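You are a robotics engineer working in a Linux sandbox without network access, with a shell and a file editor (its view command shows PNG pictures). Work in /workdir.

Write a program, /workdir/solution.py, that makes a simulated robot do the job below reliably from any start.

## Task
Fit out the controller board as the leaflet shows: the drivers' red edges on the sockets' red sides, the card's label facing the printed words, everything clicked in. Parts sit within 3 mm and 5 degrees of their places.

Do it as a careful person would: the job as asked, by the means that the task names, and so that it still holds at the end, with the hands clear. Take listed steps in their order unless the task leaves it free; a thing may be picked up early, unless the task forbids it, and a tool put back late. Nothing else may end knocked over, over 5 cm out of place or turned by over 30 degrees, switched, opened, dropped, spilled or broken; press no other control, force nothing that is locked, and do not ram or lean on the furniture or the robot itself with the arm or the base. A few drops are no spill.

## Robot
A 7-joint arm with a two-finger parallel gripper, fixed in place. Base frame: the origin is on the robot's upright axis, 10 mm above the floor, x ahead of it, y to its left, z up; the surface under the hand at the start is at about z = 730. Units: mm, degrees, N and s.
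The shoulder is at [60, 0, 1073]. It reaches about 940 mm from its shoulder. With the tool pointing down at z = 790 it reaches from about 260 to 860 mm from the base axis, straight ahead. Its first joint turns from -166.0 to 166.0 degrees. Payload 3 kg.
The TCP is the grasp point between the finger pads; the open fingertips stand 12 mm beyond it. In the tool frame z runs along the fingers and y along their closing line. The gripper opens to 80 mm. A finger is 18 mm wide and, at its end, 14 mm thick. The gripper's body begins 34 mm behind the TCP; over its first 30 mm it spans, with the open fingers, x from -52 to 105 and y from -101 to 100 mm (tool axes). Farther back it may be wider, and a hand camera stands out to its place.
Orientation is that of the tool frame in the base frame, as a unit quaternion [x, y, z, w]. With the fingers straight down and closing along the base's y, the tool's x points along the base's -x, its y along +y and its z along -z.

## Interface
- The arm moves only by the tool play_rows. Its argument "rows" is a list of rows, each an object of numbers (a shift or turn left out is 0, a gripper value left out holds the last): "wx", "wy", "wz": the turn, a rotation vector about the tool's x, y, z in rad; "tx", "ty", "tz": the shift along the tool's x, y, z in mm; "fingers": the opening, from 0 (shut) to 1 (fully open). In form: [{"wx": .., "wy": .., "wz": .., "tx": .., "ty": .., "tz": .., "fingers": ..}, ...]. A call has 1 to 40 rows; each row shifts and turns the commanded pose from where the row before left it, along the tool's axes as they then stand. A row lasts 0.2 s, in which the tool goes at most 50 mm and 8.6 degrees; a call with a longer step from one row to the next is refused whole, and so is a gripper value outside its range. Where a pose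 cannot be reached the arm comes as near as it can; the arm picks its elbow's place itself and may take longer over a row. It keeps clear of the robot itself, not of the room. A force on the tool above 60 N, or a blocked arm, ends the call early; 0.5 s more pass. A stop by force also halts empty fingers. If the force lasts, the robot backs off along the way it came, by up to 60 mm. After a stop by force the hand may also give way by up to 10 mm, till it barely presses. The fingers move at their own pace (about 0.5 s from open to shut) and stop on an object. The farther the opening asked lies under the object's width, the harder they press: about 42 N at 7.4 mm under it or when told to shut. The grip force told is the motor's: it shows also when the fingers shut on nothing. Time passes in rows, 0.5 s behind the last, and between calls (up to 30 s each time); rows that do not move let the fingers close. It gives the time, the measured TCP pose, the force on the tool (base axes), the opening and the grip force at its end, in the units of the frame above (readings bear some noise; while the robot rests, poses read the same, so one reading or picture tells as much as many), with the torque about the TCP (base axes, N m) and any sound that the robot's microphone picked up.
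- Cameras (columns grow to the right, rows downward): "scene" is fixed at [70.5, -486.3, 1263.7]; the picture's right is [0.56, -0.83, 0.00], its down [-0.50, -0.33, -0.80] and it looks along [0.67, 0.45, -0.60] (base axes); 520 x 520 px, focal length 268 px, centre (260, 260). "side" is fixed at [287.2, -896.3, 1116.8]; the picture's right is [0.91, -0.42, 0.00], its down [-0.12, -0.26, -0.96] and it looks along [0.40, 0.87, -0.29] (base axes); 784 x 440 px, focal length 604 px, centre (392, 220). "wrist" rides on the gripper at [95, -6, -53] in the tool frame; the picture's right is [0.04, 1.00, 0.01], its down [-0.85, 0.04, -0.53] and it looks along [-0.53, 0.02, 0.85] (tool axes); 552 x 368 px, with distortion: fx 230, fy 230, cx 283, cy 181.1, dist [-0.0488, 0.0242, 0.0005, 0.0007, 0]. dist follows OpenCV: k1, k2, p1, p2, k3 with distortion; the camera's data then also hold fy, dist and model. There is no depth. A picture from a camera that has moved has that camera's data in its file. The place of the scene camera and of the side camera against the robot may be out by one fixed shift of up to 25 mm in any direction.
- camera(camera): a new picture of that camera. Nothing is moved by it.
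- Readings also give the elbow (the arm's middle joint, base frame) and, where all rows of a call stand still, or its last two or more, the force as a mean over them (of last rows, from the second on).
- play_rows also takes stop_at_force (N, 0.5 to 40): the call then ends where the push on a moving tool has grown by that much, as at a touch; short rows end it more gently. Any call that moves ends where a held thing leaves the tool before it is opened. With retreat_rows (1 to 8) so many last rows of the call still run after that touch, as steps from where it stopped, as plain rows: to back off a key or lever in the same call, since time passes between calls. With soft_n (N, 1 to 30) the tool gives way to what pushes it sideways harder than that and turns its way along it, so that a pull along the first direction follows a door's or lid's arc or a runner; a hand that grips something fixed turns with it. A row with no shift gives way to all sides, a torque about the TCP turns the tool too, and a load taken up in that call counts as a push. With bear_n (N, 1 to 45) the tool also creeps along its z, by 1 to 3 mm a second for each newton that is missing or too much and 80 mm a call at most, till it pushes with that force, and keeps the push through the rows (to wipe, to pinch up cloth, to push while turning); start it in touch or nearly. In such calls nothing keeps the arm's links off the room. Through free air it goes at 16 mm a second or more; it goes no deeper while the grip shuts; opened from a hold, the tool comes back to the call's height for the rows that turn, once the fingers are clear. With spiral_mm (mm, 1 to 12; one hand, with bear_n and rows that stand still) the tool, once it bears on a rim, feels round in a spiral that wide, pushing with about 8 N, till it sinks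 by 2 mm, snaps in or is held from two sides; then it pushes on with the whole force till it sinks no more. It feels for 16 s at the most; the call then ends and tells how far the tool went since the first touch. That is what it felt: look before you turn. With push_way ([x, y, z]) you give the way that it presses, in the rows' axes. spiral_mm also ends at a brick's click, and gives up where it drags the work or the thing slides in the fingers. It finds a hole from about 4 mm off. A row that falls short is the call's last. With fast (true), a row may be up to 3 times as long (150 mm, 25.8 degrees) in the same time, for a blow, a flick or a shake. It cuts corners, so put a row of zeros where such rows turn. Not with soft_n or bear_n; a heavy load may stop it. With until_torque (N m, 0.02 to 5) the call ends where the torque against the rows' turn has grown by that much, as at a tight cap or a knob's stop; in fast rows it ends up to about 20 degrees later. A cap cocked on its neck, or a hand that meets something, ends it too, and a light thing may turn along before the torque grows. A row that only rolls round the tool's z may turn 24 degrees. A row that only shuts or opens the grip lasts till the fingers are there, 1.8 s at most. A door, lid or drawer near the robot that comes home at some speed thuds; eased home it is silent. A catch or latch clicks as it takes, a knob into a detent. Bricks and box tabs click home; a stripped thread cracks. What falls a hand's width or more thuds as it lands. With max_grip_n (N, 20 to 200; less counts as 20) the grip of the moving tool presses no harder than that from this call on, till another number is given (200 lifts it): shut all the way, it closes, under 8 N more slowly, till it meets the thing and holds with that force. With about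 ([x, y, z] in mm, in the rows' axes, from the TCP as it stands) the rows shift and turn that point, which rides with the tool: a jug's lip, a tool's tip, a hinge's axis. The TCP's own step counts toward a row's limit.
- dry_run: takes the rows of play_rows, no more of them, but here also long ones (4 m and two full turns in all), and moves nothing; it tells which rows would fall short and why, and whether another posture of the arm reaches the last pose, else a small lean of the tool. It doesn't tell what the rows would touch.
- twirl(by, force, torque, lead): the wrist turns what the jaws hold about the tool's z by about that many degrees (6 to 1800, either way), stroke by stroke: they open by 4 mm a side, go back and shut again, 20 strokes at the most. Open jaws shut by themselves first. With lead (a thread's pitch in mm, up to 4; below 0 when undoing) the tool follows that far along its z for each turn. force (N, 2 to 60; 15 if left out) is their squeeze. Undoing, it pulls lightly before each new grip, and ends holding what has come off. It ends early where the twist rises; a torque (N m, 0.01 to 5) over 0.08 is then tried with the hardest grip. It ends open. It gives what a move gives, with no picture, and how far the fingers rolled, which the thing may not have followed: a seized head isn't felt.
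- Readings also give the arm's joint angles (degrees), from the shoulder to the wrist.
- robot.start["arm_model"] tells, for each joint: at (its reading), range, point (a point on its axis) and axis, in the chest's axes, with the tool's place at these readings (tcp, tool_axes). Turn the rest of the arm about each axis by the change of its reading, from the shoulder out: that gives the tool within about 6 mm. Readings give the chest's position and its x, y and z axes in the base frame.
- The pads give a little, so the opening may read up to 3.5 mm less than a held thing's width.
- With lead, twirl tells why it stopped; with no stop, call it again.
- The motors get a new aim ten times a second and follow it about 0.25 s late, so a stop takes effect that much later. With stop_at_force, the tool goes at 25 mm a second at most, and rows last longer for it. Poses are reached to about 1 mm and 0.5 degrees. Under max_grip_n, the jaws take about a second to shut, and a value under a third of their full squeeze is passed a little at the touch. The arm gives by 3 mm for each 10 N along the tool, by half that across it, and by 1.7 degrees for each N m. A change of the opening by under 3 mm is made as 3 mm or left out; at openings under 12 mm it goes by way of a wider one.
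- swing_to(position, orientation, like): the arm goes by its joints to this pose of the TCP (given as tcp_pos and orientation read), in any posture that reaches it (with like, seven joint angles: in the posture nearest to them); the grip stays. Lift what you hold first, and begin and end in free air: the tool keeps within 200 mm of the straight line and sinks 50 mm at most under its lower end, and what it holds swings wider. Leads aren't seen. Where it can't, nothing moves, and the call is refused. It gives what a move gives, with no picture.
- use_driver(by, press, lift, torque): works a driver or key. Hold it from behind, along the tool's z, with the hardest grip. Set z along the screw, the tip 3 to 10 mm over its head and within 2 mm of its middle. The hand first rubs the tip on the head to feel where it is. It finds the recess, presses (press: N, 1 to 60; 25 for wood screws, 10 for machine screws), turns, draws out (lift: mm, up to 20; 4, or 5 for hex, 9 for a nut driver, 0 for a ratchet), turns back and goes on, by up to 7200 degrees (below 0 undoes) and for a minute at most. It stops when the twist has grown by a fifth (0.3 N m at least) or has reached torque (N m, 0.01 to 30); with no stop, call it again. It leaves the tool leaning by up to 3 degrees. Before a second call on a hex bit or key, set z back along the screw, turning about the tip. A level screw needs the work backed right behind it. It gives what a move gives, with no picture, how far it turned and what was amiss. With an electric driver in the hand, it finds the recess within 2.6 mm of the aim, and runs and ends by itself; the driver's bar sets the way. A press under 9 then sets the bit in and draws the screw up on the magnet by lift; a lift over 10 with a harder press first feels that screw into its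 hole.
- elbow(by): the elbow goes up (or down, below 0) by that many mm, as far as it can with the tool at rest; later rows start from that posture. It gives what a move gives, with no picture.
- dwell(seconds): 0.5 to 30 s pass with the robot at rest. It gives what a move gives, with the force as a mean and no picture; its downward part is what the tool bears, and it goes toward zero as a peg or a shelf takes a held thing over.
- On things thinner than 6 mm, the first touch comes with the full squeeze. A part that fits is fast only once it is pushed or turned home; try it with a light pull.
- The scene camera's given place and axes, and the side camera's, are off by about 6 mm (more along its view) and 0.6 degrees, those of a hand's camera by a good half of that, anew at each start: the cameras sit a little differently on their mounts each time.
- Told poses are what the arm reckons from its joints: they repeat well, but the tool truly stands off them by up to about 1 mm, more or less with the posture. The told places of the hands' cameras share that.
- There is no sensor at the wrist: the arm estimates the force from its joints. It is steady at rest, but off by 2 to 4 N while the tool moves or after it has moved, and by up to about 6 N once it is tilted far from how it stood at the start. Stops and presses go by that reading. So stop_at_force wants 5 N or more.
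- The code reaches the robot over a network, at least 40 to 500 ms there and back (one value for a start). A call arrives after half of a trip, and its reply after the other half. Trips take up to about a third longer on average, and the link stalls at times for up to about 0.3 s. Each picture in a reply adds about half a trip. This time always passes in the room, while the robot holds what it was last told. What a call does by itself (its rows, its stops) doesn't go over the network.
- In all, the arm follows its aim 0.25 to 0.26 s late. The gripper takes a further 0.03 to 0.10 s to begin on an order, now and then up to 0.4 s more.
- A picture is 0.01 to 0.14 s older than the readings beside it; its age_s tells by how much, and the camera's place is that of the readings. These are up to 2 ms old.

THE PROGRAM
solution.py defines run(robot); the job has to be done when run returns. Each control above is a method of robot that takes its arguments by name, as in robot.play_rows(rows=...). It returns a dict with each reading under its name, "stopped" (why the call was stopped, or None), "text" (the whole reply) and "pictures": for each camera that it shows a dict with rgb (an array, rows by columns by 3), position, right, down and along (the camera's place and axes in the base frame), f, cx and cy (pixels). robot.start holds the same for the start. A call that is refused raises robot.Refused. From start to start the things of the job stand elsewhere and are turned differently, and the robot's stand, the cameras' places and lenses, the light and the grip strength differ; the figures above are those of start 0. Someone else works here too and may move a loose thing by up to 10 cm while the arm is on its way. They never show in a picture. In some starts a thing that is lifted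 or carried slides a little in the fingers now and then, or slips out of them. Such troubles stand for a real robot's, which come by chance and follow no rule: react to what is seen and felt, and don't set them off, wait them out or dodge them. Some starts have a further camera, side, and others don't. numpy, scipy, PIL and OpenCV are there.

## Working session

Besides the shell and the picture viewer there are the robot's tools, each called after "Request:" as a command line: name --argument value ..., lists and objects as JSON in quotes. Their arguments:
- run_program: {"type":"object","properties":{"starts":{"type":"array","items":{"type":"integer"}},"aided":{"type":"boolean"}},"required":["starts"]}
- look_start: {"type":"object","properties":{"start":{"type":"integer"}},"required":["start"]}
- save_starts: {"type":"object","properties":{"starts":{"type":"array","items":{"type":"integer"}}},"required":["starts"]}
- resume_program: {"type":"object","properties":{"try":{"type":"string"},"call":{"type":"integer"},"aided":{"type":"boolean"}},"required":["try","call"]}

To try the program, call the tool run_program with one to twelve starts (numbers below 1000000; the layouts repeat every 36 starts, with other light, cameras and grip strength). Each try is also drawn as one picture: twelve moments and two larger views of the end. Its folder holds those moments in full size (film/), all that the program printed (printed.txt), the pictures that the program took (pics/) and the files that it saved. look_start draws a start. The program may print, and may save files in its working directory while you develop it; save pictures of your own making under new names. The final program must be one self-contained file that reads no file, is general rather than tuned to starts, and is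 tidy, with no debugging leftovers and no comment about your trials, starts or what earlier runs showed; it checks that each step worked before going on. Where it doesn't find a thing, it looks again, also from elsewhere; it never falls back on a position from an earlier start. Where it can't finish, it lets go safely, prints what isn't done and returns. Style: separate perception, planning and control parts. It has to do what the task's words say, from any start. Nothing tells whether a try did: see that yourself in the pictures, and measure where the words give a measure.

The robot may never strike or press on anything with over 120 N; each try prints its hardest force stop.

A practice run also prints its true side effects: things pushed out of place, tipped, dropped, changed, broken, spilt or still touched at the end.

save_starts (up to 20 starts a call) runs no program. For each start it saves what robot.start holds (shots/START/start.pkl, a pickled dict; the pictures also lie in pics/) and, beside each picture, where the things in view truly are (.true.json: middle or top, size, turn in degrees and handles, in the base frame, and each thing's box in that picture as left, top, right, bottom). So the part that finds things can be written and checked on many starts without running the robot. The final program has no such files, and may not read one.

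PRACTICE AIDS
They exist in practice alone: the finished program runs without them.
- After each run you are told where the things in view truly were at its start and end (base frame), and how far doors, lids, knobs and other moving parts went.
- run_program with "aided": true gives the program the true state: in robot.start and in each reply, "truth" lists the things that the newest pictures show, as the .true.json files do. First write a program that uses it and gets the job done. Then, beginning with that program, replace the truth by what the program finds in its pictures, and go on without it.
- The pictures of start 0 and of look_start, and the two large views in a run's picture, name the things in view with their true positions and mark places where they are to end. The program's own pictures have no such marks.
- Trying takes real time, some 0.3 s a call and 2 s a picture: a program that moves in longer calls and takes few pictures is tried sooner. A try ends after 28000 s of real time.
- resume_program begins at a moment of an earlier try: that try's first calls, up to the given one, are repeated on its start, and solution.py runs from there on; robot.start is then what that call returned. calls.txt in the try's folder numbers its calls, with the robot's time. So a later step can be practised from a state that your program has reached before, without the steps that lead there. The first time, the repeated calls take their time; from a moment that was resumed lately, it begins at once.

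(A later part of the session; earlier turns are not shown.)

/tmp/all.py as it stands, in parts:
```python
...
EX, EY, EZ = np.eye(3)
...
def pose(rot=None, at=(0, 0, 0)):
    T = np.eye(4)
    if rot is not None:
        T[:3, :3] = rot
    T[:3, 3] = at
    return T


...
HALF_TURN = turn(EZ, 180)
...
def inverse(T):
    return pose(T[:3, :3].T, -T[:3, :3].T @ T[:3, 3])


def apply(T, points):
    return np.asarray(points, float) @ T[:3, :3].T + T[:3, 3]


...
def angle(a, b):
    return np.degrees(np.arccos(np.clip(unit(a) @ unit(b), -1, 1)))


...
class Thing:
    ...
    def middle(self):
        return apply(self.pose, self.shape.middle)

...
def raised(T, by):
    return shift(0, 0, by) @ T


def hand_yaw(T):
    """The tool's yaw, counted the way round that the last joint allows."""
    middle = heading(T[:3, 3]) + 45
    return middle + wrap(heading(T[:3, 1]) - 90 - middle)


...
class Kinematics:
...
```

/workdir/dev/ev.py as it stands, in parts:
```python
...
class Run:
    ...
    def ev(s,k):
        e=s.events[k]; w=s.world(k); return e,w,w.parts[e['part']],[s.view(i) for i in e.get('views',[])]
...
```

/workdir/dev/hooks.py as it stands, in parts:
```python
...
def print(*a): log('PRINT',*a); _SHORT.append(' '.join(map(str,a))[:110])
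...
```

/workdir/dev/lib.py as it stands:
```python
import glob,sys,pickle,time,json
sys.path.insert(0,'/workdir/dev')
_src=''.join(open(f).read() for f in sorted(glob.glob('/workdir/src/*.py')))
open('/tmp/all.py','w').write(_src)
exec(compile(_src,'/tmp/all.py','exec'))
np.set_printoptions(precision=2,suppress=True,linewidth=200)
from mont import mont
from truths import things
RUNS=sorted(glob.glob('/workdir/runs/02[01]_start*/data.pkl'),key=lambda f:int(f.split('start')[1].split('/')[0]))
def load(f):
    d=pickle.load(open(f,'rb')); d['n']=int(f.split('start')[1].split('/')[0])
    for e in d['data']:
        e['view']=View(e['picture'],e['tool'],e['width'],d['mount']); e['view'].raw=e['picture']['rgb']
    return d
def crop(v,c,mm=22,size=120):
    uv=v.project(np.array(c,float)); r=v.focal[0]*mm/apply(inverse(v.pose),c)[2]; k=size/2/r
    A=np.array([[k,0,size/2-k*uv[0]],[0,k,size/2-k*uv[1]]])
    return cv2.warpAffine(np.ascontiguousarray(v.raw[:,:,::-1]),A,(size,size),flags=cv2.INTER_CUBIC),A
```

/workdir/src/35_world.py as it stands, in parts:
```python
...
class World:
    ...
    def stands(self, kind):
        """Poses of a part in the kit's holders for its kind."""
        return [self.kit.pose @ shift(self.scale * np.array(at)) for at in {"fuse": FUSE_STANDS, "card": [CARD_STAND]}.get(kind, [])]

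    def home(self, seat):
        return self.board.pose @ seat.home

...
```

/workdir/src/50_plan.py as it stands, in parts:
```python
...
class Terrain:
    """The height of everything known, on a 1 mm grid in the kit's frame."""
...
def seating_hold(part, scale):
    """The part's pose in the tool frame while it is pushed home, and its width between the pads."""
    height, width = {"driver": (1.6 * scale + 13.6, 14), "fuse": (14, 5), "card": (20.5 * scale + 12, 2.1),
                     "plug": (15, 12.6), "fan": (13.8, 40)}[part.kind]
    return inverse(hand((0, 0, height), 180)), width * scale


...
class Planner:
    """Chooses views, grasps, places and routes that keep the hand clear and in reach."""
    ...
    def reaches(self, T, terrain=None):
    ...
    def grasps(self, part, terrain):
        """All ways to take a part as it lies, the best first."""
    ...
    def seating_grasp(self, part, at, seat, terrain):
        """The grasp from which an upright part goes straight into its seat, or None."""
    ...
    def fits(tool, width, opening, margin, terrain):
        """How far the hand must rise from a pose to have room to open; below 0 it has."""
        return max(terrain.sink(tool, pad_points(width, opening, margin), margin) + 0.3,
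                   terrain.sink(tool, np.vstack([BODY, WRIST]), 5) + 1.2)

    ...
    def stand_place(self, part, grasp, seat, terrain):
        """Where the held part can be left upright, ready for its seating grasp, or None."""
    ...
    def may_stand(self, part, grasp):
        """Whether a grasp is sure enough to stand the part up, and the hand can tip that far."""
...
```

Request:
run_program --starts '[1,2,3,4,6,7,9,10,11,12]' --aided true

```text
start 1: the program ran to its end; ended at 3155 s after 1501 calls; force stops 1, the hardest at 78 N; side effects: none; picture: runs/025_start1/film.png
truly, at the start (base frame, mm): stepper driver middle [638.0, 39.0, 744.0], turned -81.0 degrees; stepper driver middle [611.0, -59.0, 752.0], turned -17.0 degrees; stepper driver middle [668.0, 57.0, 746.0], turned 118.0 degrees; stepper driver middle [803.0, -150.0, 744.0], turned 86.0 degrees; stepper driver middle [727.0, -399.0, 752.0], turned -43.0 degrees; red fuse middle [643.0, -438.0, 748.0], turned 36.0 degrees; yellow fuse middle [610.0, -495.0, 748.0], turned 169.0 degrees; memory card middle [591.0, -524.0, 761.0], turned 71.0 degrees; two-way terminal plug middle [758.0, -458.0, 752.0], turned -101.0 degrees; four-way terminal plug middle [659.0, -524.0, 752.0], turned -30.0 degrees; fan bracket middle [732.0, -67.0, 761.0], turned 58.0 degrees
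truly, at the end (base frame, mm): stepper driver middle [685.0, -248.0, 768.0], turned -91.0 degrees; stepper driver middle [685.0, -225.0, 768.0], turned -91.0 degrees; stepper driver middle [684.0, -272.0, 768.0], turned -91.0 degrees; stepper driver middle [684.0, -295.0, 768.0], turned -91.0 degrees; stepper driver middle [683.0, -318.0, 768.0], turned -91.0 degrees; red fuse middle [635.0, -205.0, 766.0], turned -91.0 degrees; yellow fuse middle [635.0, -236.0, 766.0], turned 89.0 degrees; memory card middle [475.0, -144.0, 738.0], turned 0.0 degrees; two-way terminal plug middle [465.0, 11.0, 743.0], turned 179.0 degrees; four-way terminal plug middle [661.0, -525.0, 752.0], turned -30.0 degrees; fan bracket middle [464.0, -25.0, 744.0], turned 179.0 degrees; controller board middle [661.0, -271.0, 768.0], turned -91.0 degrees; controller kit board middle [684.0, -271.0, 746.0], turned -91.0 degrees; yellow towel middle [748.0, 222.0, 762.0], its own corners [[780.0, 322.0, 745.0], [678.0, 243.0, 738.0], [719.0, 102.0, 740.0], [798.0, 269.0, 752.0]], 20% lying open
four-way plug: fingers met something on way down | four-way plug: fingers met something on way down | four-way plug: fingers met something on way down | four-way plug: fingers met something on way down | four-way plug: fingers met something on way down | ABORT [sim 3155s real 5767s cpu 1719s calls 1501 pics 271]

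start 2: the program ran to its end; ended at 2709 s after 1218 calls; force stops 3, the hardest at 150 N; side effects: none; picture: runs/025_start2/film.png
truly, at the start (base frame, mm): stepper driver middle [363.0, 541.0, 760.0], turned -29.0 degrees; stepper driver middle [338.0, 482.0, 760.0], turned -162.0 degrees; stepper driver middle [389.0, 464.0, 760.0], turned 61.0 degrees; stepper driver middle [576.0, 561.0, 756.0], turned 14.0 degrees; stepper driver middle [607.0, 508.0, 760.0], turned -156.0 degrees; red fuse middle [838.0, 222.0, 747.0], turned -51.0 degrees; yellow fuse middle [776.0, 210.0, 755.0], turned -149.0 degrees; memory card middle [734.0, 200.0, 768.0], turned 157.0 degrees; two-way terminal plug middle [747.0, 351.0, 759.0], turned -128.0 degrees; four-way terminal plug middle [835.0, 289.0, 759.0], turned 144.0 degrees; fan bracket middle [486.0, 558.0, 769.0], turned -40.0 degrees; yellow towel middle [252.0, 752.0, 769.0], its own corners [[195.0, 840.0, 753.0], [192.0, 711.0, 745.0], [328.0, 654.0, 747.0], [248.0, 821.0, 760.0]], 20% lying open; controller board middle [579.0, 374.0, 775.0], turned -40.0 degrees; controller kit board middle [594.0, 392.0, 754.0], turned -40.0 degrees
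truly, at the end (base frame, mm): stepper driver middle [503.0, 404.0, 779.0], turned -46.0 degrees; stepper driver middle [487.0, 420.0, 780.0], turned -46.0 degrees; stepper driver middle [471.0, 437.0, 780.0], turned -45.0 degrees; stepper driver middle [535.0, 371.0, 778.0], turned -46.0 degrees; stepper driver middle [519.0, 388.0, 779.0], turned -46.0 degrees; red fuse middle [423.0, 416.0, 772.0], turned 134.0 degrees; yellow fuse middle [695.0, 231.0, 747.0], turned 137.0 degrees; memory card middle [591.0, 264.0, 746.0], turned -164.0 degrees; two-way terminal plug middle [782.0, 406.0, 759.0], turned -125.0 degrees; four-way terminal plug middle [874.0, 349.0, 759.0], turned 146.0 degrees; fan bracket middle [511.0, 600.0, 769.0], turned -37.0 degrees; yellow towel middle [252.0, 752.0, 769.0], its own corners [[195.0, 840.0, 753.0], [192.0, 711.0, 745.0], [328.0, 654.0, 747.0], [248.0, 821.0, 760.0]], 20% lying open
ace | search | yellow fuse: there is no way to look at a place | search | yellow fuse: there is no way to look at a place | search | search | card: stopped in row 10: held thing left tool; commanded pose is now measured one; trying  | search | card: stopped in row 10: force on tool passed its limit at 109 N (readings are from after  | search | two-way plug: stopped in row 28: force on tool passed its limit at 150 N (readings are from af | four-way plug: there is no way to look at a place | ABORT [sim 2708s real 3919s cpu 713s calls 1218 pics 274]

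start 3: the program ran to its end; ended at 1332 s after 619 calls; force stops 1, the hardest at 60 N; side effects: the hand isn't clear of controller driver2; picture: runs/025_start3/film.png
truly, at the start (base frame, mm): stepper driver middle [641.0, -28.0, 758.0], turned -62.0 degrees; stepper driver middle [557.0, -127.0, 758.0], turned -40.0 degrees; stepper driver middle [642.0, 49.0, 754.0], turned 86.0 degrees; stepper driver middle [768.0, -17.0, 750.0], turned 64.0 degrees; stepper driver middle [786.0, -73.0, 754.0], turned -105.0 degrees; red fuse middle [554.0, -468.0, 746.0], turned -153.0 degrees; yellow fuse middle [538.0, -188.0, 750.0], turned -101.0 degrees; memory card middle [625.0, -511.0, 767.0], turned 85.0 degrees; two-way terminal plug middle [788.0, -129.0, 749.0], turned 142.0 degrees; four-way terminal plug middle [581.0, -394.0, 758.0], turned -79.0 degrees; fan bracket middle [701.0, -77.0, 768.0], turned 87.0 degrees; yellow towel middle [665.0, 237.0, 768.0], its own corners [[686.0, 340.0, 751.0], [593.0, 251.0, 744.0], [650.0, 114.0, 746.0], [710.0, 289.0, 759.0]], 20% lying open
truly, at the end (base frame, mm): stepper driver middle [664.0, -243.0, 774.0], turned -83.0 degrees; stepper driver middle [662.0, -221.0, 774.0], turned -84.0 degrees; stepper driver middle [667.0, -265.0, 775.0], turned -84.0 degrees; stepper driver middle [768.0, -17.0, 750.0], turned 64.0 degrees; stepper driver middle [786.0, -73.0, 754.0], turned -105.0 degrees; red fuse middle [554.0, -468.0, 746.0], turned -153.0 degrees; yellow fuse middle [536.0, -188.0, 746.0], turned -98.0 degrees; memory card middle [662.0, -515.0, 753.0], turned 96.0 degrees; two-way terminal plug middle [788.0, -129.0, 749.0], turned 142.0 degrees; four-way terminal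 plug middle [594.0, -402.0, 758.0], turned -78.0 degrees; fan bracket middle [709.0, -82.0, 768.0], turned 89.0 degrees; controller board middle [645.0, -268.0, 774.0], turned -83.0 degrees; controller kit board middle [666.0, -265.0, 752.0], turned -83.0 degrees; controller leaflet middle [950.0, -379.0, 876.0], turned -90.0 degrees
part as planned | driver 3: fingers did not close on part as planned | driver 3: fingers did not close on part as planned | driver 3: fingers did not close on part as planned | driver 3: fingers did not close on part as planned | driver 3: fingers did not close on part as planned | driver 3: fingers did not close on part as planned | driver 3: fingers did not close on part as planned | driver 3: fingers did not close on part as planned | driver 3: fingers did not close on part as planned | ABORT [sim 1332s real 5310s cpu 2365s calls 619 pics 115]

start 4: the program ran to its end; ended at 2981 s after 1501 calls; force stops 1, the hardest at 63 N; side effects: none; picture: runs/025_start4/film.png
truly, at the start (base frame, mm): stepper driver middle [366.0, 499.0, 758.0], turned -1.0 degrees; stepper driver middle [338.0, 697.0, 754.0], turned 178.0 degrees; stepper driver middle [370.0, 410.0, 750.0], turned -129.0 degrees; stepper driver middle [444.0, 517.0, 758.0], turned -25.0 degrees; stepper driver middle [616.0, 498.0, 758.0], turned -78.0 degrees; red fuse middle [663.0, 278.0, 754.0], turned -22.0 degrees; yellow fuse middle [563.0, 270.0, 754.0], turned 99.0 degrees; memory card middle [646.0, 214.0, 767.0], turned 131.0 degrees; two-way terminal plug middle [714.0, 286.0, 758.0], turned -165.0 degrees; four-way terminal plug middle [742.0, 350.0, 758.0], turned 64.0 degrees; fan bracket middle [447.0, 625.0, 768.0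], turned -47.0 degrees; controller board middle [519.0, 431.0, 774.0], turned -47.0 degrees; controller kit board middle [536.0, 447.0, 752.0], turned -47.0 degrees
truly, at the end (base frame, mm): stepper driver middle [521.0, 464.0, 774.0], turned -46.0 degrees; stepper driver middle [569.0, 415.0, 774.0], turned -47.0 degrees; stepper driver middle [506.0, 481.0, 774.0], turned -47.0 degrees; stepper driver middle [537.0, 448.0, 774.0], turned -46.0 degrees; stepper driver middle [553.0, 431.0, 774.0], turned -47.0 degrees; red fuse middle [457.0, 461.0, 772.0], turned 133.0 degrees; yellow fuse middle [478.0, 438.0, 772.0], turned 133.0 degrees; memory card middle [374.0, 294.0, 754.0], turned 134.0 degrees; two-way terminal plug middle [267.0, 406.0, 749.0], turned -137.0 degrees; four-way terminal plug middle [407.0, 317.0, 749.0], turned -137.0 degrees; fan bracket middle [447.0, 626.0, 768.0], turned -47.0 degrees; controller board middle [520.0, 432.0, 774.0], turned -47.0 degrees; controller kit board middle [537.0, 448.0, 752.0], turned -47.0 degrees; yellow towel middle [238.0, 844.0, 768.0], its own corners [[192.0, 938.0, 751.0], [173.0, 810.0, 744.0], [302.0, 738.0, 746.0], [241.0, 913.0, 758.0]], 20% lying open; controller leaflet middle [813.0, 532.0, 875.0], turned -56.0 degrees
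card: there is no route for hand | card: there is no route for hand | card: there is no route for hand | card: there is no route for hand | card: there is no route for hand | card: there is no route for hand | card: there is no route for hand | card: there is no route for hand | ABORT [sim 2980s real 5845s cpu 1853s calls 1501 pics 245]

start 6: the program ran to its end; ended at 1513 s after 806 calls; force stops 0; side effects: controller cover is still touched; picture: runs/025_start6/film.png
truly, at the start (base frame, mm): stepper driver middle [278.0, 460.0, 746.0], turned -99.0 degrees; stepper driver middle [296.0, 619.0, 755.0], turned -147.0 degrees; stepper driver middle [332.0, 569.0, 755.0], turned 52.0 degrees; stepper driver middle [520.0, 557.0, 755.0], turned 111.0 degrees; stepper driver middle [494.0, 636.0, 751.0], turned -17.0 degrees; red fuse middle [522.0, 327.0, 751.0], turned 73.0 degrees; yellow fuse middle [735.0, 392.0, 751.0], turned -61.0 degrees; memory card middle [622.0, 273.0, 764.0], turned 122.0 degrees; two-way terminal plug middle [384.0, 558.0, 755.0], turned 165.0 degrees; four-way terminal plug middle [717.0, 300.0, 755.0], turned 145.0 degrees; fan bracket middle [372.0, 658.0, 765.0], turned 151.0 degrees
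truly, at the end (base frame, mm): stepper driver middle [454.0, 502.0, 772.0], turned -39.0 degrees; stepper driver middle [491.0, 472.0, 772.0], turned -39.0 degrees; stepper driver middle [473.0, 487.0, 772.0], turned -39.0 degrees; stepper driver middle [509.0, 457.0, 772.0], turned -40.0 degrees; stepper driver middle [527.0, 443.0, 772.0], turned -39.0 degrees; red fuse middle [407.0, 475.0, 769.0], turned 141.0 degrees; yellow fuse middle [431.0, 455.0, 769.0], turned 141.0 degrees; memory card middle [459.0, 433.0, 773.0], turned -39.0 degrees; two-way terminal plug middle [483.0, 413.0, 769.0], turned 141.0 degrees; four-way terminal plug middle [718.0, 301.0, 755.0], turned 145.0 degrees; fan bracket middle [420.0, 461.0, 1311.0], turned -42.0 degrees
fan: controller board is not where it was | fan: there is no room to put part down | fan: there is no room to put part down | fan: there is no room to put part down | fan: there is no room to put part down | fan: there is no room to put part down | fan: there is no room to put part down | fan: there is no room to put part down | fan: there is no room to put part down | fan: there is no room to put part down | ABORT [sim 1512s real 1894s cpu 339s calls 806 pics 166]

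start 7: the program ran to its end; ended at 1601 s after 890 calls; force stops 0; side effects: controller card is still touched; picture: runs/025_start7/film.png
truly, at the start (base frame, mm): stepper driver middle [368.0, 580.0, 744.0], turned -104.0 degrees; stepper driver middle [525.0, 659.0, 744.0], turned 21.0 degrees; stepper driver middle [389.0, 497.0, 750.0], turned 34.0 degrees; stepper driver middle [465.0, 532.0, 750.0], turned -86.0 degrees; stepper driver middle [508.0, 490.0, 750.0], turned 174.0 degrees; red fuse middle [684.0, 184.0, 745.0], turned 127.0 degrees; yellow fuse middle [782.0, 193.0, 745.0], turned 126.0 degrees; memory card middle [719.0, 182.0, 758.0], turned 132.0 degrees; two-way terminal plug middle [691.0, 417.0, 749.0], turned 106.0 degrees; four-way terminal plug middle [735.0, 219.0, 749.0], turned 121.0 degrees; fan bracket middle [506.0, 569.0, 759.0], turned 136.0 degrees; controller board middle [587.0, 378.0, 765.0], turned -44.0 degrees; controller kit board middle [603.0, 394.0, 743.0], turned -44.0 degrees
truly, at the end (base frame, mm): stepper driver middle [620.0, 379.0, 766.0], turned -44.0 degrees; stepper driver middle [636.0, 363.0, 766.0], turned -44.0 degrees; stepper driver middle [571.0, 427.0, 766.0], turned -44.0 degrees; stepper driver middle [604.0, 395.0, 766.0], turned -44.0 degrees; stepper driver middle [587.0, 411.0, 766.0], turned -44.0 degrees; red fuse middle [522.0, 405.0, 764.0], turned -44.0 degrees; yellow fuse middle [544.0, 384.0, 764.0], turned -44.0 degrees; memory card middle [519.0, 419.0, 820.0], turned -13.0 degrees; two-way terminal plug middle [692.0, 418.0, 749.0], turned 107.0 degrees; four-way terminal plug middle [735.0, 220.0, 749.0], turned 121.0 degrees; fan bracket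 middle [507.0, 569.0, 759.0], turned 136.0 degrees; controller board middle [588.0, 379.0, 765.0], turned -44.0 degrees; controller kit board middle [604.0, 395.0, 743.0], turned -44.0 degrees; controller leaflet middle [885.0, 507.0, 867.0], turned -48.0 degrees; yellow towel middle [288.0, 778.0, 759.0], its own corners [[238.0, 870.0, 742.0], [225.0, 742.0, 735.0], [357.0, 675.0, 737.0], [289.0, 847.0, 750.0]], 20% lying open
red fuse: part has slid in fingers | red fuse: part has slid in fingers | yellow fuse: part has slid in fingers | card: controller board is not where it was | card: controller board is not where it was | card: controller board is not where it was | card: controller board is not where it was | card: controller board is not where it was | card: controller board is not where it was | card: controller board is not where it was | ABORT [sim 1601s real 1900s cpu 241s calls 890 pics 161]

start 9: the program ran to its end; ended at 1923 s after 1294 calls; force stops 0; side effects: controller plug4 is still touched; picture: runs/025_start9/film.png
truly, at the start (base frame, mm): stepper driver middle [534.0, 563.0, 761.0], turned -33.0 degrees; stepper driver middle [591.0, 561.0, 761.0], turned 93.0 degrees; stepper driver middle [504.0, 500.0, 761.0], turned 174.0 degrees; stepper driver middle [708.0, 493.0, 752.0], turned -88.0 degrees; stepper driver middle [604.0, 443.0, 761.0], turned -92.0 degrees; red fuse middle [513.0, 70.0, 752.0], turned -83.0 degrees; yellow fuse middle [482.0, 323.0, 747.0], turned 160.0 degrees; memory card middle [542.0, 9.0, 769.0], turned 85.0 degrees; two-way terminal plug middle [682.0, 117.0, 760.0], turned -43.0 degrees; four-way terminal plug middle [681.0, 66.0, 760.0], turned -146.0 degrees; fan bracket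 middle [648.0, 479.0, 770.0], turned 95.0 degrees; controller board middle [584.0, 278.0, 777.0], turned -85.0 degrees; controller kit board middle [607.0, 280.0, 754.0], turned -85.0 degrees; controller leaflet middle [849.0, 177.0, 878.0], turned -84.0 degrees
truly, at the end (base frame, mm): stepper driver middle [609.0, 280.0, 777.0], turned -86.0 degrees; stepper driver middle [611.0, 257.0, 777.0], turned -85.0 degrees; stepper driver middle [604.0, 327.0, 777.0], turned -86.0 degrees; stepper driver middle [613.0, 234.0, 777.0], turned -85.0 degrees; stepper driver middle [606.0, 303.0, 777.0], turned -84.0 degrees; red fuse middle [380.0, 299.0, 747.0], turned -175.0 degrees; yellow fuse middle [428.0, 223.0, 747.0], turned -177.0 degrees; memory card middle [558.0, 275.0, 779.0], turned -85.0 degrees; two-way terminal plug middle [561.0, 245.0, 775.0], turned -84.0 degrees; four-way terminal plug middle [682.0, 66.0, 1127.0], turned -146.0 degrees; fan bracket middle [648.0, 479.0, 770.0], turned 95.0 degrees; controller leaflet middle [849.0, 177.0, 878.0], turned -84.0 degrees; controller board middle [585.0, 278.0, 777.0], turned -85.0 degrees; controller kit board middle [608.0, 280.0, 754.0], turned -85.0 degrees
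e | red fuse: stopped in row 1: held thing left tool; commanded pose is now measured one; tryi | two-way plug: part has slid in fingers | four-way plug: there is no room to put part down | four-way plug: there is no room to put part down | four-way plug: there is no room to put part down | four-way plug: there is no room to put part down | four-way plug: there is no room to put part down | four-way plug: there is no room to put part down | four-way plug: there is no room to put part down | ABORT [sim 1923s real 1969s cpu 215s calls 1292 pics 217]

start 10: the program ran to its end; ended at 3160 s after 1501 calls; force stops 0; side effects: controller plug4 is still touched; picture: runs/025_start10/film.png
truly, at the start (base frame, mm): stepper driver middle [714.0, 240.0, 744.0], turned -35.0 degrees; stepper driver middle [558.0, 119.0, 751.0], turned 40.0 degrees; stepper driver middle [486.0, -131.0, 746.0], turned 113.0 degrees; stepper driver middle [754.0, 150.0, 746.0], turned -34.0 degrees; stepper driver middle [706.0, -1.0, 751.0], turned -97.0 degrees; red fuse middle [630.0, -273.0, 746.0], turned 163.0 degrees; yellow fuse middle [695.0, -260.0, 746.0], turned 153.0 degrees; memory card middle [530.0, -265.0, 759.0], turned 94.0 degrees; two-way terminal plug middle [642.0, -202.0, 750.0], turned -110.0 degrees; four-way terminal plug middle [571.0, -145.0, 750.0], turned 60.0 degrees; fan bracket middle [655.0, 184.0, 760.0], turned -87.0 degrees; controller board middle [583.0, -15.0, 767.0], turned -87.0 degrees; controller kit board middle [606.0, -14.0, 744.0], turned -87.0 degrees
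truly, at the end (base frame, mm): stepper driver middle [610.0, -61.0, 767.0], turned -88.0 degrees; stepper driver middle [606.0, 9.0, 767.0], turned -87.0 degrees; stepper driver middle [605.0, 32.0, 767.0], turned -87.0 degrees; stepper driver middle [609.0, -38.0, 767.0], turned -87.0 degrees; stepper driver middle [608.0, -14.0, 767.0], turned -87.0 degrees; red fuse middle [553.0, 49.0, 765.0], turned -87.0 degrees; yellow fuse middle [423.0, -25.0, 737.0], turned -178.0 degrees; memory card middle [381.0, 14.0, 747.0], turned 93.0 degrees; two-way terminal plug middle [425.0, -68.0, 741.0], turned -177.0 degrees; four-way terminal plug middle [434.0, -228.0, 756.0], turned -177.0 degrees; fan bracket middle [656.0, 183.0, 760.0], turned -87.0 degrees; controller board middle [584.0, -16.0, 767.0], turned -87.0 degrees; controller kit board middle [607.0, -15.0, 744.0], turned -87.0 degrees; controller leaflet middle [864.0, -153.0, 868.0], turned -83.0 degrees
search | red fuse: stopped in row 1: held thing left tool; commanded pose is now measured one; tryi | ABORT [sim 3160s real 4483s cpu 926s calls 1501 pics 248]

start 11: the program ran to its end; ended at 2704 s after 1501 calls; force stops 0; side effects: controller plug4 is still touched; picture: runs/025_start11/film.png
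truly, at the start (base frame, mm): stepper driver middle [507.0, -20.0, 749.0], turned -105.0 degrees; stepper driver middle [556.0, 69.0, 744.0], turned -81.0 degrees; stepper driver middle [503.0, -363.0, 741.0], turned -5.0 degrees; stepper driver middle [760.0, 6.0, 741.0], turned 65.0 degrees; stepper driver middle [718.0, -91.0, 745.0], turned -121.0 degrees; red fuse middle [678.0, -464.0, 745.0], turned 177.0 degrees; yellow fuse middle [572.0, -387.0, 745.0], turned -85.0 degrees; memory card middle [552.0, -473.0, 757.0], turned 112.0 degrees; two-way terminal plug middle [693.0, -254.0, 749.0], turned -102.0 degrees; four-way terminal plug middle [592.0, -358.0, 749.0], turned -9.0 degrees; fan bracket middle [654.0, 1.0, 758.0], turned 112.0 degrees; yellow towel middle [632.0, 279.0, 759.0], its own corners [[655.0, 381.0, 742.0], [560.0, 293.0, 735.0], [616.0, 156.0, 737.0], [678.0, 330.0, 750.0]], 20% lying open
truly, at the end (base frame, mm): stepper driver middle [616.0, -196.0, 765.0], turned -85.0 degrees; stepper driver middle [619.0, -240.0, 765.0], turned -86.0 degrees; stepper driver middle [614.0, -174.0, 765.0], turned -85.0 degrees; stepper driver middle [621.0, -263.0, 765.0], turned -85.0 degrees; stepper driver middle [617.0, -218.0, 765.0], turned -85.0 degrees; red fuse middle [564.0, -159.0, 763.0], turned 95.0 degrees; yellow fuse middle [398.0, -274.0, 743.0], turned 94.0 degrees; memory card middle [435.0, -230.0, 745.0], turned -86.0 degrees; two-way terminal plug middle [401.0, -317.0, 740.0], turned -175.0 degrees; four-way terminal plug middle [390.0, -198.0, 756.0], turned 154.0 degrees; fan bracket middle [655.0, 1.0, 758.0], turned 112.0 degrees; controller board middle [595.0, -220.0, 764.0], turned -85.0 degrees; controller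 kit board middle [617.0, -218.0, 743.0], turned -85.0 degrees
driver 3: held thing left tool; commanded pose is now measured one | search | yellow fuse: stopped in row 5: held thing left tool; commanded pose is now measured one; t | card: there is no route for hand | two-way plug: stopped in row 10: held thing left tool; commanded pose is now measured one; | ABORT [sim 2704s real 3839s cpu 706s calls 1501 pics 254]

start 12: the program ran to its end; ended at 2058 s after 1062 calls; force stops 2, the hardest at 80 N; side effects: none; picture: runs/025_start12/film.png
truly, at the start (base frame, mm): stepper driver middle [468.0, 436.0, 761.0], turned 146.0 degrees; stepper driver middle [409.0, 412.0, 761.0], turned 120.0 degrees; stepper driver middle [402.0, 481.0, 761.0], turned -152.0 degrees; stepper driver middle [648.0, 413.0, 761.0], turned 173.0 degrees; stepper driver middle [750.0, 299.0, 761.0], turned 39.0 degrees; red fuse middle [539.0, 275.0, 756.0], turned 17.0 degrees; yellow fuse middle [699.0, 186.0, 756.0], turned 121.0 degrees; memory card middle [776.0, 98.0, 770.0], turned 142.0 degrees; two-way terminal plug middle [789.0, 308.0, 760.0], turned -94.0 degrees; four-way terminal plug middle [818.0, 74.0, 760.0], turned -112.0 degrees; fan bracket middle [548.0, 499.0, 771.0], turned -46.0 degrees; controller board middle [627.0, 299.0, 777.0], turned -46.0 degrees
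truly, at the end (base frame, mm): stepper driver middle [629.0, 334.0, 777.0], turned -46.0 degrees; stepper driver middle [612.0, 351.0, 777.0], turned -46.0 degrees; stepper driver middle [662.0, 299.0, 777.0], turned -46.0 degrees; stepper driver middle [645.0, 317.0, 777.0], turned -46.0 degrees; stepper driver middle [678.0, 282.0, 777.0], turned -46.0 degrees; red fuse middle [561.0, 329.0, 775.0], turned 134.0 degrees; yellow fuse middle [584.0, 306.0, 775.0], turned 134.0 degrees; memory card middle [455.0, 188.0, 757.0], turned -45.0 degrees; two-way terminal plug middle [791.0, 309.0, 760.0], turned -93.0 degrees; four-way terminal plug middle [821.0, 76.0, 760.0], turned -111.0 degrees; fan bracket middle [550.0, 500.0, 771.0], turned -46.0 degrees; controller kit board middle [646.0, 317.0, 754.0], turned -46.0 degrees; controller leaflet middle [958.0, 323.0, 877.0], turned -45.0 degrees; controller board middle [628.0, 300.0, 777.0], turned -46.0 degrees; print bed kit board middle [644.0, 315.0, 405.0], turned -46.0 degrees
fingers met something on way down | search | two-way plug: fingers met something on way down | two-way plug: fingers met something on way down | two-way plug: fingers met something on way down | two-way plug: fingers met something on way down | two-way plug: fingers met something on way down | two-way plug: fingers met something on way down | two-way plug: fingers met something on way down | two-way plug: fingers met something on way down | two-way plug: fingers met something on way down | ABORT [sim 2058s real 2529s cpu 393s calls 1062 pics 196]
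```

```bash
cd /workdir/dev; W=175 ./lg 025_start10 | grep -A48 -m1 "FIT the yellow" | cut -d']' -f2-
```

```text
 FIT the yellow fuse
 follow [94, 95] True [-1.1 -0.9] 0.07 sc 0.09 sh 0.56
 search fusey ev 73 v [94, 95] at [250.5 98.3 2. ] tilt 88 m 2.08 c 0.88 p 0.72 e 0.74 rest T [-0.4 0.4 -0.8] tilt 88
 plan fusey ev 74 lay tilt -0 yaw -27 m 0.41 bite 0.90 w 18.2 open 31.4 0.3s
 creep 3.3 xy [-0.7 0.2] tilt -0 F [ 2. -2.5 0.7]
 grip 17.3
 hold fusey ev 75 v [96] d [ 0.3 0.1 -0.9] rot 1.1 c 0.39 e 0.85 [ 1. -1. 0.] T [-0.3 0.4 -1.1] tilt 87 
 creep 0.7 xy [0.7 0.1] tilt -0 F [ 1.3 -1.6 -0.5]
 search fusey ev 76 v [97, 98] at [ -0.5 -158.6 -7.1] tilt 88 m 2.02 c 0.82 p 0.60 e 0.79 rest T [ 0.6 0. -0.8] tilt 88
 plan fusey ev 77 stand tilt -52 yaw 93 m 0.01 bite 0.10 w 18.5 open 31.5 0.2s
 creep 0.6 xy [ 0.5 -0.2] tilt -52 F [ 2.5 -4. 0.5]
 grip 17.3
 follow [99, 100] True [-0.7 -0.6] -0.05 sc 0.14 sh 0.76
 hold fusey ev 78 v [99, 100] d [1.1 0.5 0.2] rot -0.1 c -0.08 e 0.92 [1. 0. 0.] T [ 1.3 0.2 -0.5] tilt 36 
 creep -0.2 xy [0.3 0.1] tilt -50 F [ 3.9 -5.4 0.4]
 search fusey ev 79 v [101, 102] at [ -2.3 -159.3 -7.2] tilt 88 m 2.01 c 0.82 p 0.57 e 0.81 rest T [ 0.3 0.3 -0.9] tilt 88
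 plan fusey ev 80 lay tilt -0 yaw 90 m 0.56 bite 0.46 w 18.5 open 31.5 0.5s
 creep 0.4 xy [ 0.1 -0.2] tilt -0 F [ 3.1 -2.1 0.1]
 grip 17.3
 hold fusey ev 81 v [103] d [-0.4 0.5 -0.1] rot -1.8 c 0.64 e 0.65 [0. 0. 0.] T [ 0. -0. -1.4] tilt 88 
 swing_to [] F [1.2, -3.3, -0.4] w 17.3 q [ -5 9 1 161 -1 9 -95]
 creep 0.2 xy [0.3 0. ] tilt -0 F [ 0.3 -4.6 0.3]
 search fusey ev 82 v [104, 105] at [ -2.4 -159.2 -6.9] tilt 88 m 1.94 c 0.79 p 0.57 e 0.76 rest T [ 0.4 0.4 -0.7] tilt 88
 plan fusey ev 83 lay tilt -0 yaw -87 m 0.60 bite 0.51 w 18.5 open 31.5 1.0s
 creep 3.3 xy [-0.1 -0.3] tilt -0 F [ 1.4 -2.8 -0.4]
 grip 17.3
 hold fusey ev 84 v [106] d [-0.2 -0.1 0.1] rot 0.8 c 0.66 e 0.85 [0. 0. 0.] T [ 0.2 0.5 -1.1] tilt 88 
 creep 0.7 xy [ 0.3 -0.1] tilt 0 F [ 1.2 -3.1 0.7]
 search fusey ev 85 v [107, 108] at [ -2. -159.6 -6.9] tilt 88 m 2.05 c 0.83 p 0.61 e 0.81 rest T [ 0.1 -0. -0.7] tilt 88
 plan fusey ev 86 lay tilt -0 yaw 93 m 0.60 bite 0.51 w 18.5 open 31.5 1.1s
 creep 3.6 xy [ 0.9 -0.2] tilt -0 F [ 1.8 -2.8 1.7]
 grip 17.3
 hold fusey ev 87 v [109] d [-0.3 0.5 0.6] rot -1.9 c 0.61 e 0.65 [0. 1. 0.] T [ 0.3 0.9 -1.1] tilt 88 
 creep 0.2 xy [ 0.1 -0.1] tilt 0 F [ 0.8 -3.6 1.1]
 search fusey ev 88 v [110, 111] at [ -1.4 -159.8 -6.9] tilt 88 m 2.04 c 0.82 p 0.56 e 0.83 rest T [-0.1 0.4 -0.6] tilt 88
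 plan fusey ev 89 lay tilt -0 yaw 91 m 0.62 bite 0.53 w 18.5 open 31.5 0.9s
 creep 3.5 xy [0.1 0.1] tilt -0 F [ 1.3 -1.5 1.7]
 grip 17.3
 hold fusey ev 90 v [112] d [ 1.3 0.3 -1. ] rot -1.0 c 0.61 e 0.66 [ 2. -1. 0.] T [-0.1 -0. -1.4] tilt 88 
 creep 0.9 xy [ 0.1 -0. ] tilt -0 F [ 0.6 -4.1 0.6]
 search fusey ev 91 v [113, 114] at [ -2.2 -159.5 -6.8] tilt 88 m 1.99 c 0.81 p 0.57 e 0.79 rest T [ 0.1 0.2 -0.5] tilt 88
 plan fusey ev 92 lay tilt -0 yaw -87 m 0.63 bite 0.55 w 18.5 open 31.5 0.5s
 creep 3.5 xy [-0.2 -0.4] tilt -0 F [ 3.7 -2.8 3.2]
 grip 17.3
 hold fusey ev 93 v [115] d [ 0.6 0.2 -0.6] rot 0.9 c 0.70 e 0.85 [ 1. -1. 0.] T [-0.1 0.4 -0.8] tilt 88 
 creep 0.2 xy [-0.2 0.2] tilt 0 F [ 0.9 -1.3 1.3]
 search fusey ev 94 v [116, 117] at [ -2.2 -160.3 -7.1] tilt 88 m 2.09 c 0.82 p 0.60 e 0.86 rest T [ 0.4 0.1 -0.8] tilt 88
 plan fusey ev 95 lay tilt -0 yaw 93 m 0.57 bite 0.48 w 18.5 open 31.5 0.5s
 creep 3.5 xy [0.6 0.1] tilt -0 F [ 0.8 -3.8 2.5]
```

```bash
cd /workdir/dev && cat > why.py <<'EOF'
from ev import *
def tilt(T): return np.degrees(np.arctan2(-T[2,0],-T[2,2]))
r=Run(sys.argv[1]); kin=Kinematics(r.d['start'])
for k in map(int,sys.argv[2:]):
    e,w,part,_=r.ev(k); P=Planner(kin,w); seat=w.seats[e['seat']]; terrain=Terrain(w,part)
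    print('ev',k,part.kind,'at',apply(inverse(w.kit.pose),part.middle),'r',np.hypot(*part.middle[:2]),'resting',part.resting,'bench',[(apply(inverse(w.kit.pose),s)[:2].round().tolist(),round(y)) for s,y in P.bench[:3]],len(P.bench))
    G=P.grasps(part,terrain); S=[g for g in G if P.may_stand(part,g)]; print(len(G),'grasps',len(S),'may stand')
    for g in S[:int(__import__('os').environ.get('N',5))]:
        s=f'tilt {tilt(g.tool):.0f} yaw {hand_yaw(g.tool):.0f} bite {g.bite:.2f} reach {P.reaches(g.tool,terrain)} {P.reaches(raised(g.tool,60))}'
        if part.kind in('fuse','card'):
            for st in w.stands(part.kind):
                for way in (np.eye(4),HALF_TURN):
                    T=st@way@inverse(g.hold); s+=f' | lift {P.fits(T,g.width,g.width+10,2,terrain):.1f} {int(P.reaches(T,terrain))}{int(P.reaches(raised(T,60)))} sg {int(bool(P.seating_grasp(part,st@way,seat,terrain)))}'
        else: s+=str(P.stand_place(part,g,seat,terrain) is not None)
        print(s)
    if angle(part.pose[:3,2],EZ)<14 or part.kind in('fuse',):
        at=part.pose if angle(part.pose[:3,2],EZ)<14 else w.stands(part.kind)[0]
        hold,width=seating_hold(part,w.scale)
        for hw,pw in itertools.product((np.eye(4),HALF_TURN),part.ways):
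            T=at@pw@inverse(hold@hw); H=w.home(seat)@inverse(hold@hw)
            print('  sg fits %.1f %.1f'%(P.fits(T,width,width+11,2,terrain),P.fits(T,width,width+6,0,terrain)),'yaw %.0f'%hand_yaw(T),P.reaches(T,terrain),P.reaches(raised(T,70)),'home yaw %.0f'%hand_yaw(H),P.reaches(H))
EOF
./py why.py 025_start10 77 80; for s in 10 11 1 4 12; do echo == $s;  W=175 ./lg 025_start$s | grep -A9 -m1 "FIT the card" | cut -d']' -f2-; done
```

```text
ev 77 fuse at [  -0.51 -158.63   -7.07] r 425.3314600216051 resting True bench [([-0.0, -160.0], 93), ([-40.0, -160.0], 93), ([-40.0, -200.0], 93)] 80
1233 grasps 26 may stand
tilt 33 yaw -87 bite 0.10 reach False False | lift 27.9 11 sg 1 | lift 1.4 00 sg 1 | lift 10.4 11 sg 1 | lift 16.7 00 sg 1
tilt 33 yaw -87 bite 0.10 reach False False | lift 29.9 11 sg 1 | lift 3.4 00 sg 1 | lift 12.4 11 sg 1 | lift 18.7 00 sg 1
tilt 33 yaw -87 bite 0.10 reach False False | lift 31.9 11 sg 1 | lift 5.4 00 sg 1 | lift 14.4 11 sg 1 | lift 20.7 00 sg 1
tilt -48 yaw 93 bite 0.10 reach True True | lift 12.8 11 sg 1 | lift -2.1 00 sg 1 | lift 4.9 11 sg 1 | lift 15.0 01 sg 1
tilt 33 yaw -87 bite 0.08 reach False False | lift 33.9 11 sg 1 | lift 7.4 00 sg 1 | lift 16.4 11 sg 1 | lift 22.7 00 sg 1
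  sg fits -0.0 -1.7 yaw 93 True True home yaw 93 True
  sg fits -0.0 -1.7 yaw -87 True True home yaw 93 True
  sg fits -0.0 -1.7 yaw -87 True True home yaw -87 True
  sg fits -0.0 -1.7 yaw 93 True True home yaw -87 True
ev 80 fuse at [  -2.27 -159.33   -7.17] r 423.9539448179911 resting True bench [([-0.0, -160.0], 93), ([-40.0, -160.0], 93), ([-40.0, -200.0], 93)] 80
1212 grasps 24 may stand
tilt 33 yaw -90 bite 0.10 reach False False | lift 1.4 00 sg 0 | lift 27.9 00 sg 0 | lift 16.7 00 sg 0 | lift 10.4 00 sg 0
tilt 33 yaw -90 bite 0.09 reach False False | lift 3.4 00 sg 0 | lift 29.9 00 sg 0 | lift 18.7 00 sg 0 | lift 12.4 00 sg 0
tilt 33 yaw -90 bite 0.09 reach False False | lift 5.4 00 sg 0 | lift 31.9 00 sg 0 | lift 20.6 00 sg 0 | lift 14.4 00 sg 0
tilt -48 yaw 90 bite 0.09 reach True True | lift -2.2 00 sg 0 | lift 12.8 00 sg 0 | lift 12.7 00 sg 0 | lift 4.9 00 sg 0
tilt 33 yaw -90 bite 0.08 reach False False | lift 5.0 00 sg 0 | lift 33.9 00 sg 0 | lift 22.6 00 sg 0 | lift 16.4 00 sg 0
  sg fits -0.0 -1.7 yaw 93 False False home yaw 93 False
  sg fits -0.0 -1.7 yaw -87 False False home yaw 93 False
  sg fits -0.0 -1.7 yaw -87 False False home yaw -87 False
  sg fits -0.0 -1.7 yaw 93 False False home yaw -87 False
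== 10
 FIT the card
 follow [143, 144] True [-0.9 0.1] -0.03 sc 0.17 sh 0.75
 search card ev 121 v [143, 144] at [245.8 -64.9 15.3] tilt 0 m 1.97 c 0.65 p 0.64 e 0.90 rest T [-0.2 -0. -0.5] tilt 0
 plan card ev 122 lay tilt 26 yaw 94 m 0.97 bite 4.45 w 2.0 open 15.3 2.8s
 creep 0.5 xy [-0.5 0. ] tilt 26 F [ 1.4 -1.7 -1.3]
 grip 1.9
 hold card ev 123 v [145] d [-0.5 0.2 0.2] rot -0.2 c 0.01 e 0.72 [0. 0. 0.] T [-0. -0.1 -0.1] tilt 0 flip 0.02 0.38
 creep 0.9 xy [-0.2 -0.1] tilt -50 F [ 2.6 -3.9 0.4]
 search card ev 124 v [146, 147] at [ -45.3 -198.7 2.9] tilt 90 m 1.46 c 0.57 p 0.22 e 0.68 rest T [-0.2 0.1 -0.9] tilt 90
 plan card ev 125 lay tilt 16 yaw 93 m 0.99 bite 4.43 w 2.0 open 15.3 3.2s
== 11
 FIT the card
 follow [148, 149] True [ 0.1 -0.1] 0.10 sc 0.16 sh 0.75
 search card ev 127 v [148, 149] at [249.1 -62.4 14.6] tilt 0 m 2.10 c 0.79 p 0.65 e 0.88 rest T [-0.5 -0.6 -0.1] tilt 0
 plan card ev 128 lay tilt 26 yaw -68 m 0.97 bite 4.37 w 2.0 open 15.3 4.2s
 swing_to [] F [1.3, -0.1, -0.4] w 15.4 q [-33 41 -12 110 -28 6 54]
 creep 0.5 xy [0.1 0. ] tilt 26 F [ 2.1 -1.2 -0.3]
 grip 1.7
 hold card ev 129 v [150] d [-0.3 -0.1 -0.3] rot 0.1 c 0.25 e 1.00 [0. 0. 0.] T [-0.5 -0.6 -0.8] tilt 1 flip 0.02 0.39
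 creep -0.1 xy [-1. -0.5] tilt -50 F [ 2.5 0.5 -0.9]
 search card ev 130 v [151, 152] at [ -2.4 -162.4 2.3] tilt 90 m 1.62 c 0.40 p 0.42 e 0.91 rest T [ 0. 0.8 -0.4] tilt 90
== 1
 FIT the card
 follow [98, 99] True [-0.7 -1.2] 0.06 sc 0.21 sh 0.87
 search card ev 81 v [98, 99] at [254. -62.5 15.4] tilt 0 m 1.54 c 0.14 p 0.63 e 0.99 rest T [-0.7 -0.9 -0.1] tilt 0
 plan card ev 82 lay tilt 26 yaw -110 m 0.97 bite 4.42 w 2.0 open 15.3 3.0s
 swing_to [] F [0.3, 0.6, -0.9] w 13.8 q [-37 49 -4 83 -32 42 92]
 creep 0.6 xy [-1. 0.2] tilt 26 F [1.2 0.7 1.6]
 grip 1.2
 hold card ev 83 v [100] d [-0.9 -0.1 0.9] rot 0.1 c 0.24 e 1.00 [-1. 1. 0.] T [ 0.5 -0.5 0.4] tilt 0 flip 0.01 0.31
 creep 0.6 xy [-0.8 0. ] tilt -50 F [1.6 0.7 2.2]
 swing_to [] F [0.9, 0.4, -1.1] w 16.2 q [ -3 12 -1 144 -59 45 -32]
== 4
 FIT the card
 follow [108, 109] True [-3.1 0.1] -0.08 sc 0.14 sh 0.76
 search card ev 93 v [108, 109] at [244.6 -56. 15.5] tilt 0 m 1.58 c 0.45 p 0.58 e 0.74 rest T [-0.4 -1. -0.1] tilt 0
 plan card ev 94 lay tilt 26 yaw 131 m 0.97 bite 4.42 w 2.0 open 15.3 2.9s
 swing_to [] F [1.4, -0.5, 2.5] w 13.9 q [ 11 30 5 114 29 32 -95]
 creep -0.1 xy [0.1 0.1] tilt 26 F [ 1.4 -0.3 2.3]
 grip 1.4
 hold card ev 95 v [110] d [0.1 0.2 0.4] rot -0.3 c 0.02 e 0.97 [0. 0. 0.] T [ 0. -0.5 0.1] tilt 0 flip 0.00 0.11
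 creep 0.5 xy [-0.1 -0.1] tilt -50 F [ 0.7 -0.3 0.8]
 search card ev 96 v [111, 112] at [ -0.3 -200.2 3.3] tilt 90 m 1.68 c 0.42 p 0.41 e 0.96 rest T [-0.1 -1. 0.8] tilt 90
== 12
 FIT the card
 swing_to [] F [0.1, 0.9, 1.0] w 13.8 q [ 8 36 0 99 0 44 58]
 follow [100, 101] True [-0.5 -0.3] -0.02 sc 0.18 sh 0.77
 search card ev 83 v [100, 101] at [246.8 -32.3 15.6] tilt 0 m 1.75 c 0.35 p 0.73 e 0.94 rest T [ 1.1 -1.1 -0. ] tilt 0
 plan card ev 84 lay tilt 26 yaw -38 m 0.97 bite 4.47 w 2.1 open 15.4 1.7s
 creep 0.2 xy [-0.2 -0.4] tilt 26 F [-0.4 -0.6 4. ]
 grip 1.4
 hold card ev 85 v [102] d [-0.3 -0.4 -3.9] rot 5.6 c -0.02 e 0.57 [ 0. -3. 5.] T [ 1.5 -1.1 0.7] tilt 2 flip -0.04 -0.41
 creep 3.0 xy [0.1 1.2] tilt -50 F [1.8 1.3 1.8]
 search card ev 86 v [103, 104] at [ -39. -201. 3.1] tilt 90 m 1.35 c 0.22 p 0.36 e 0.85 rest T [ 0.2 -0.6 0.4] tilt 90
```

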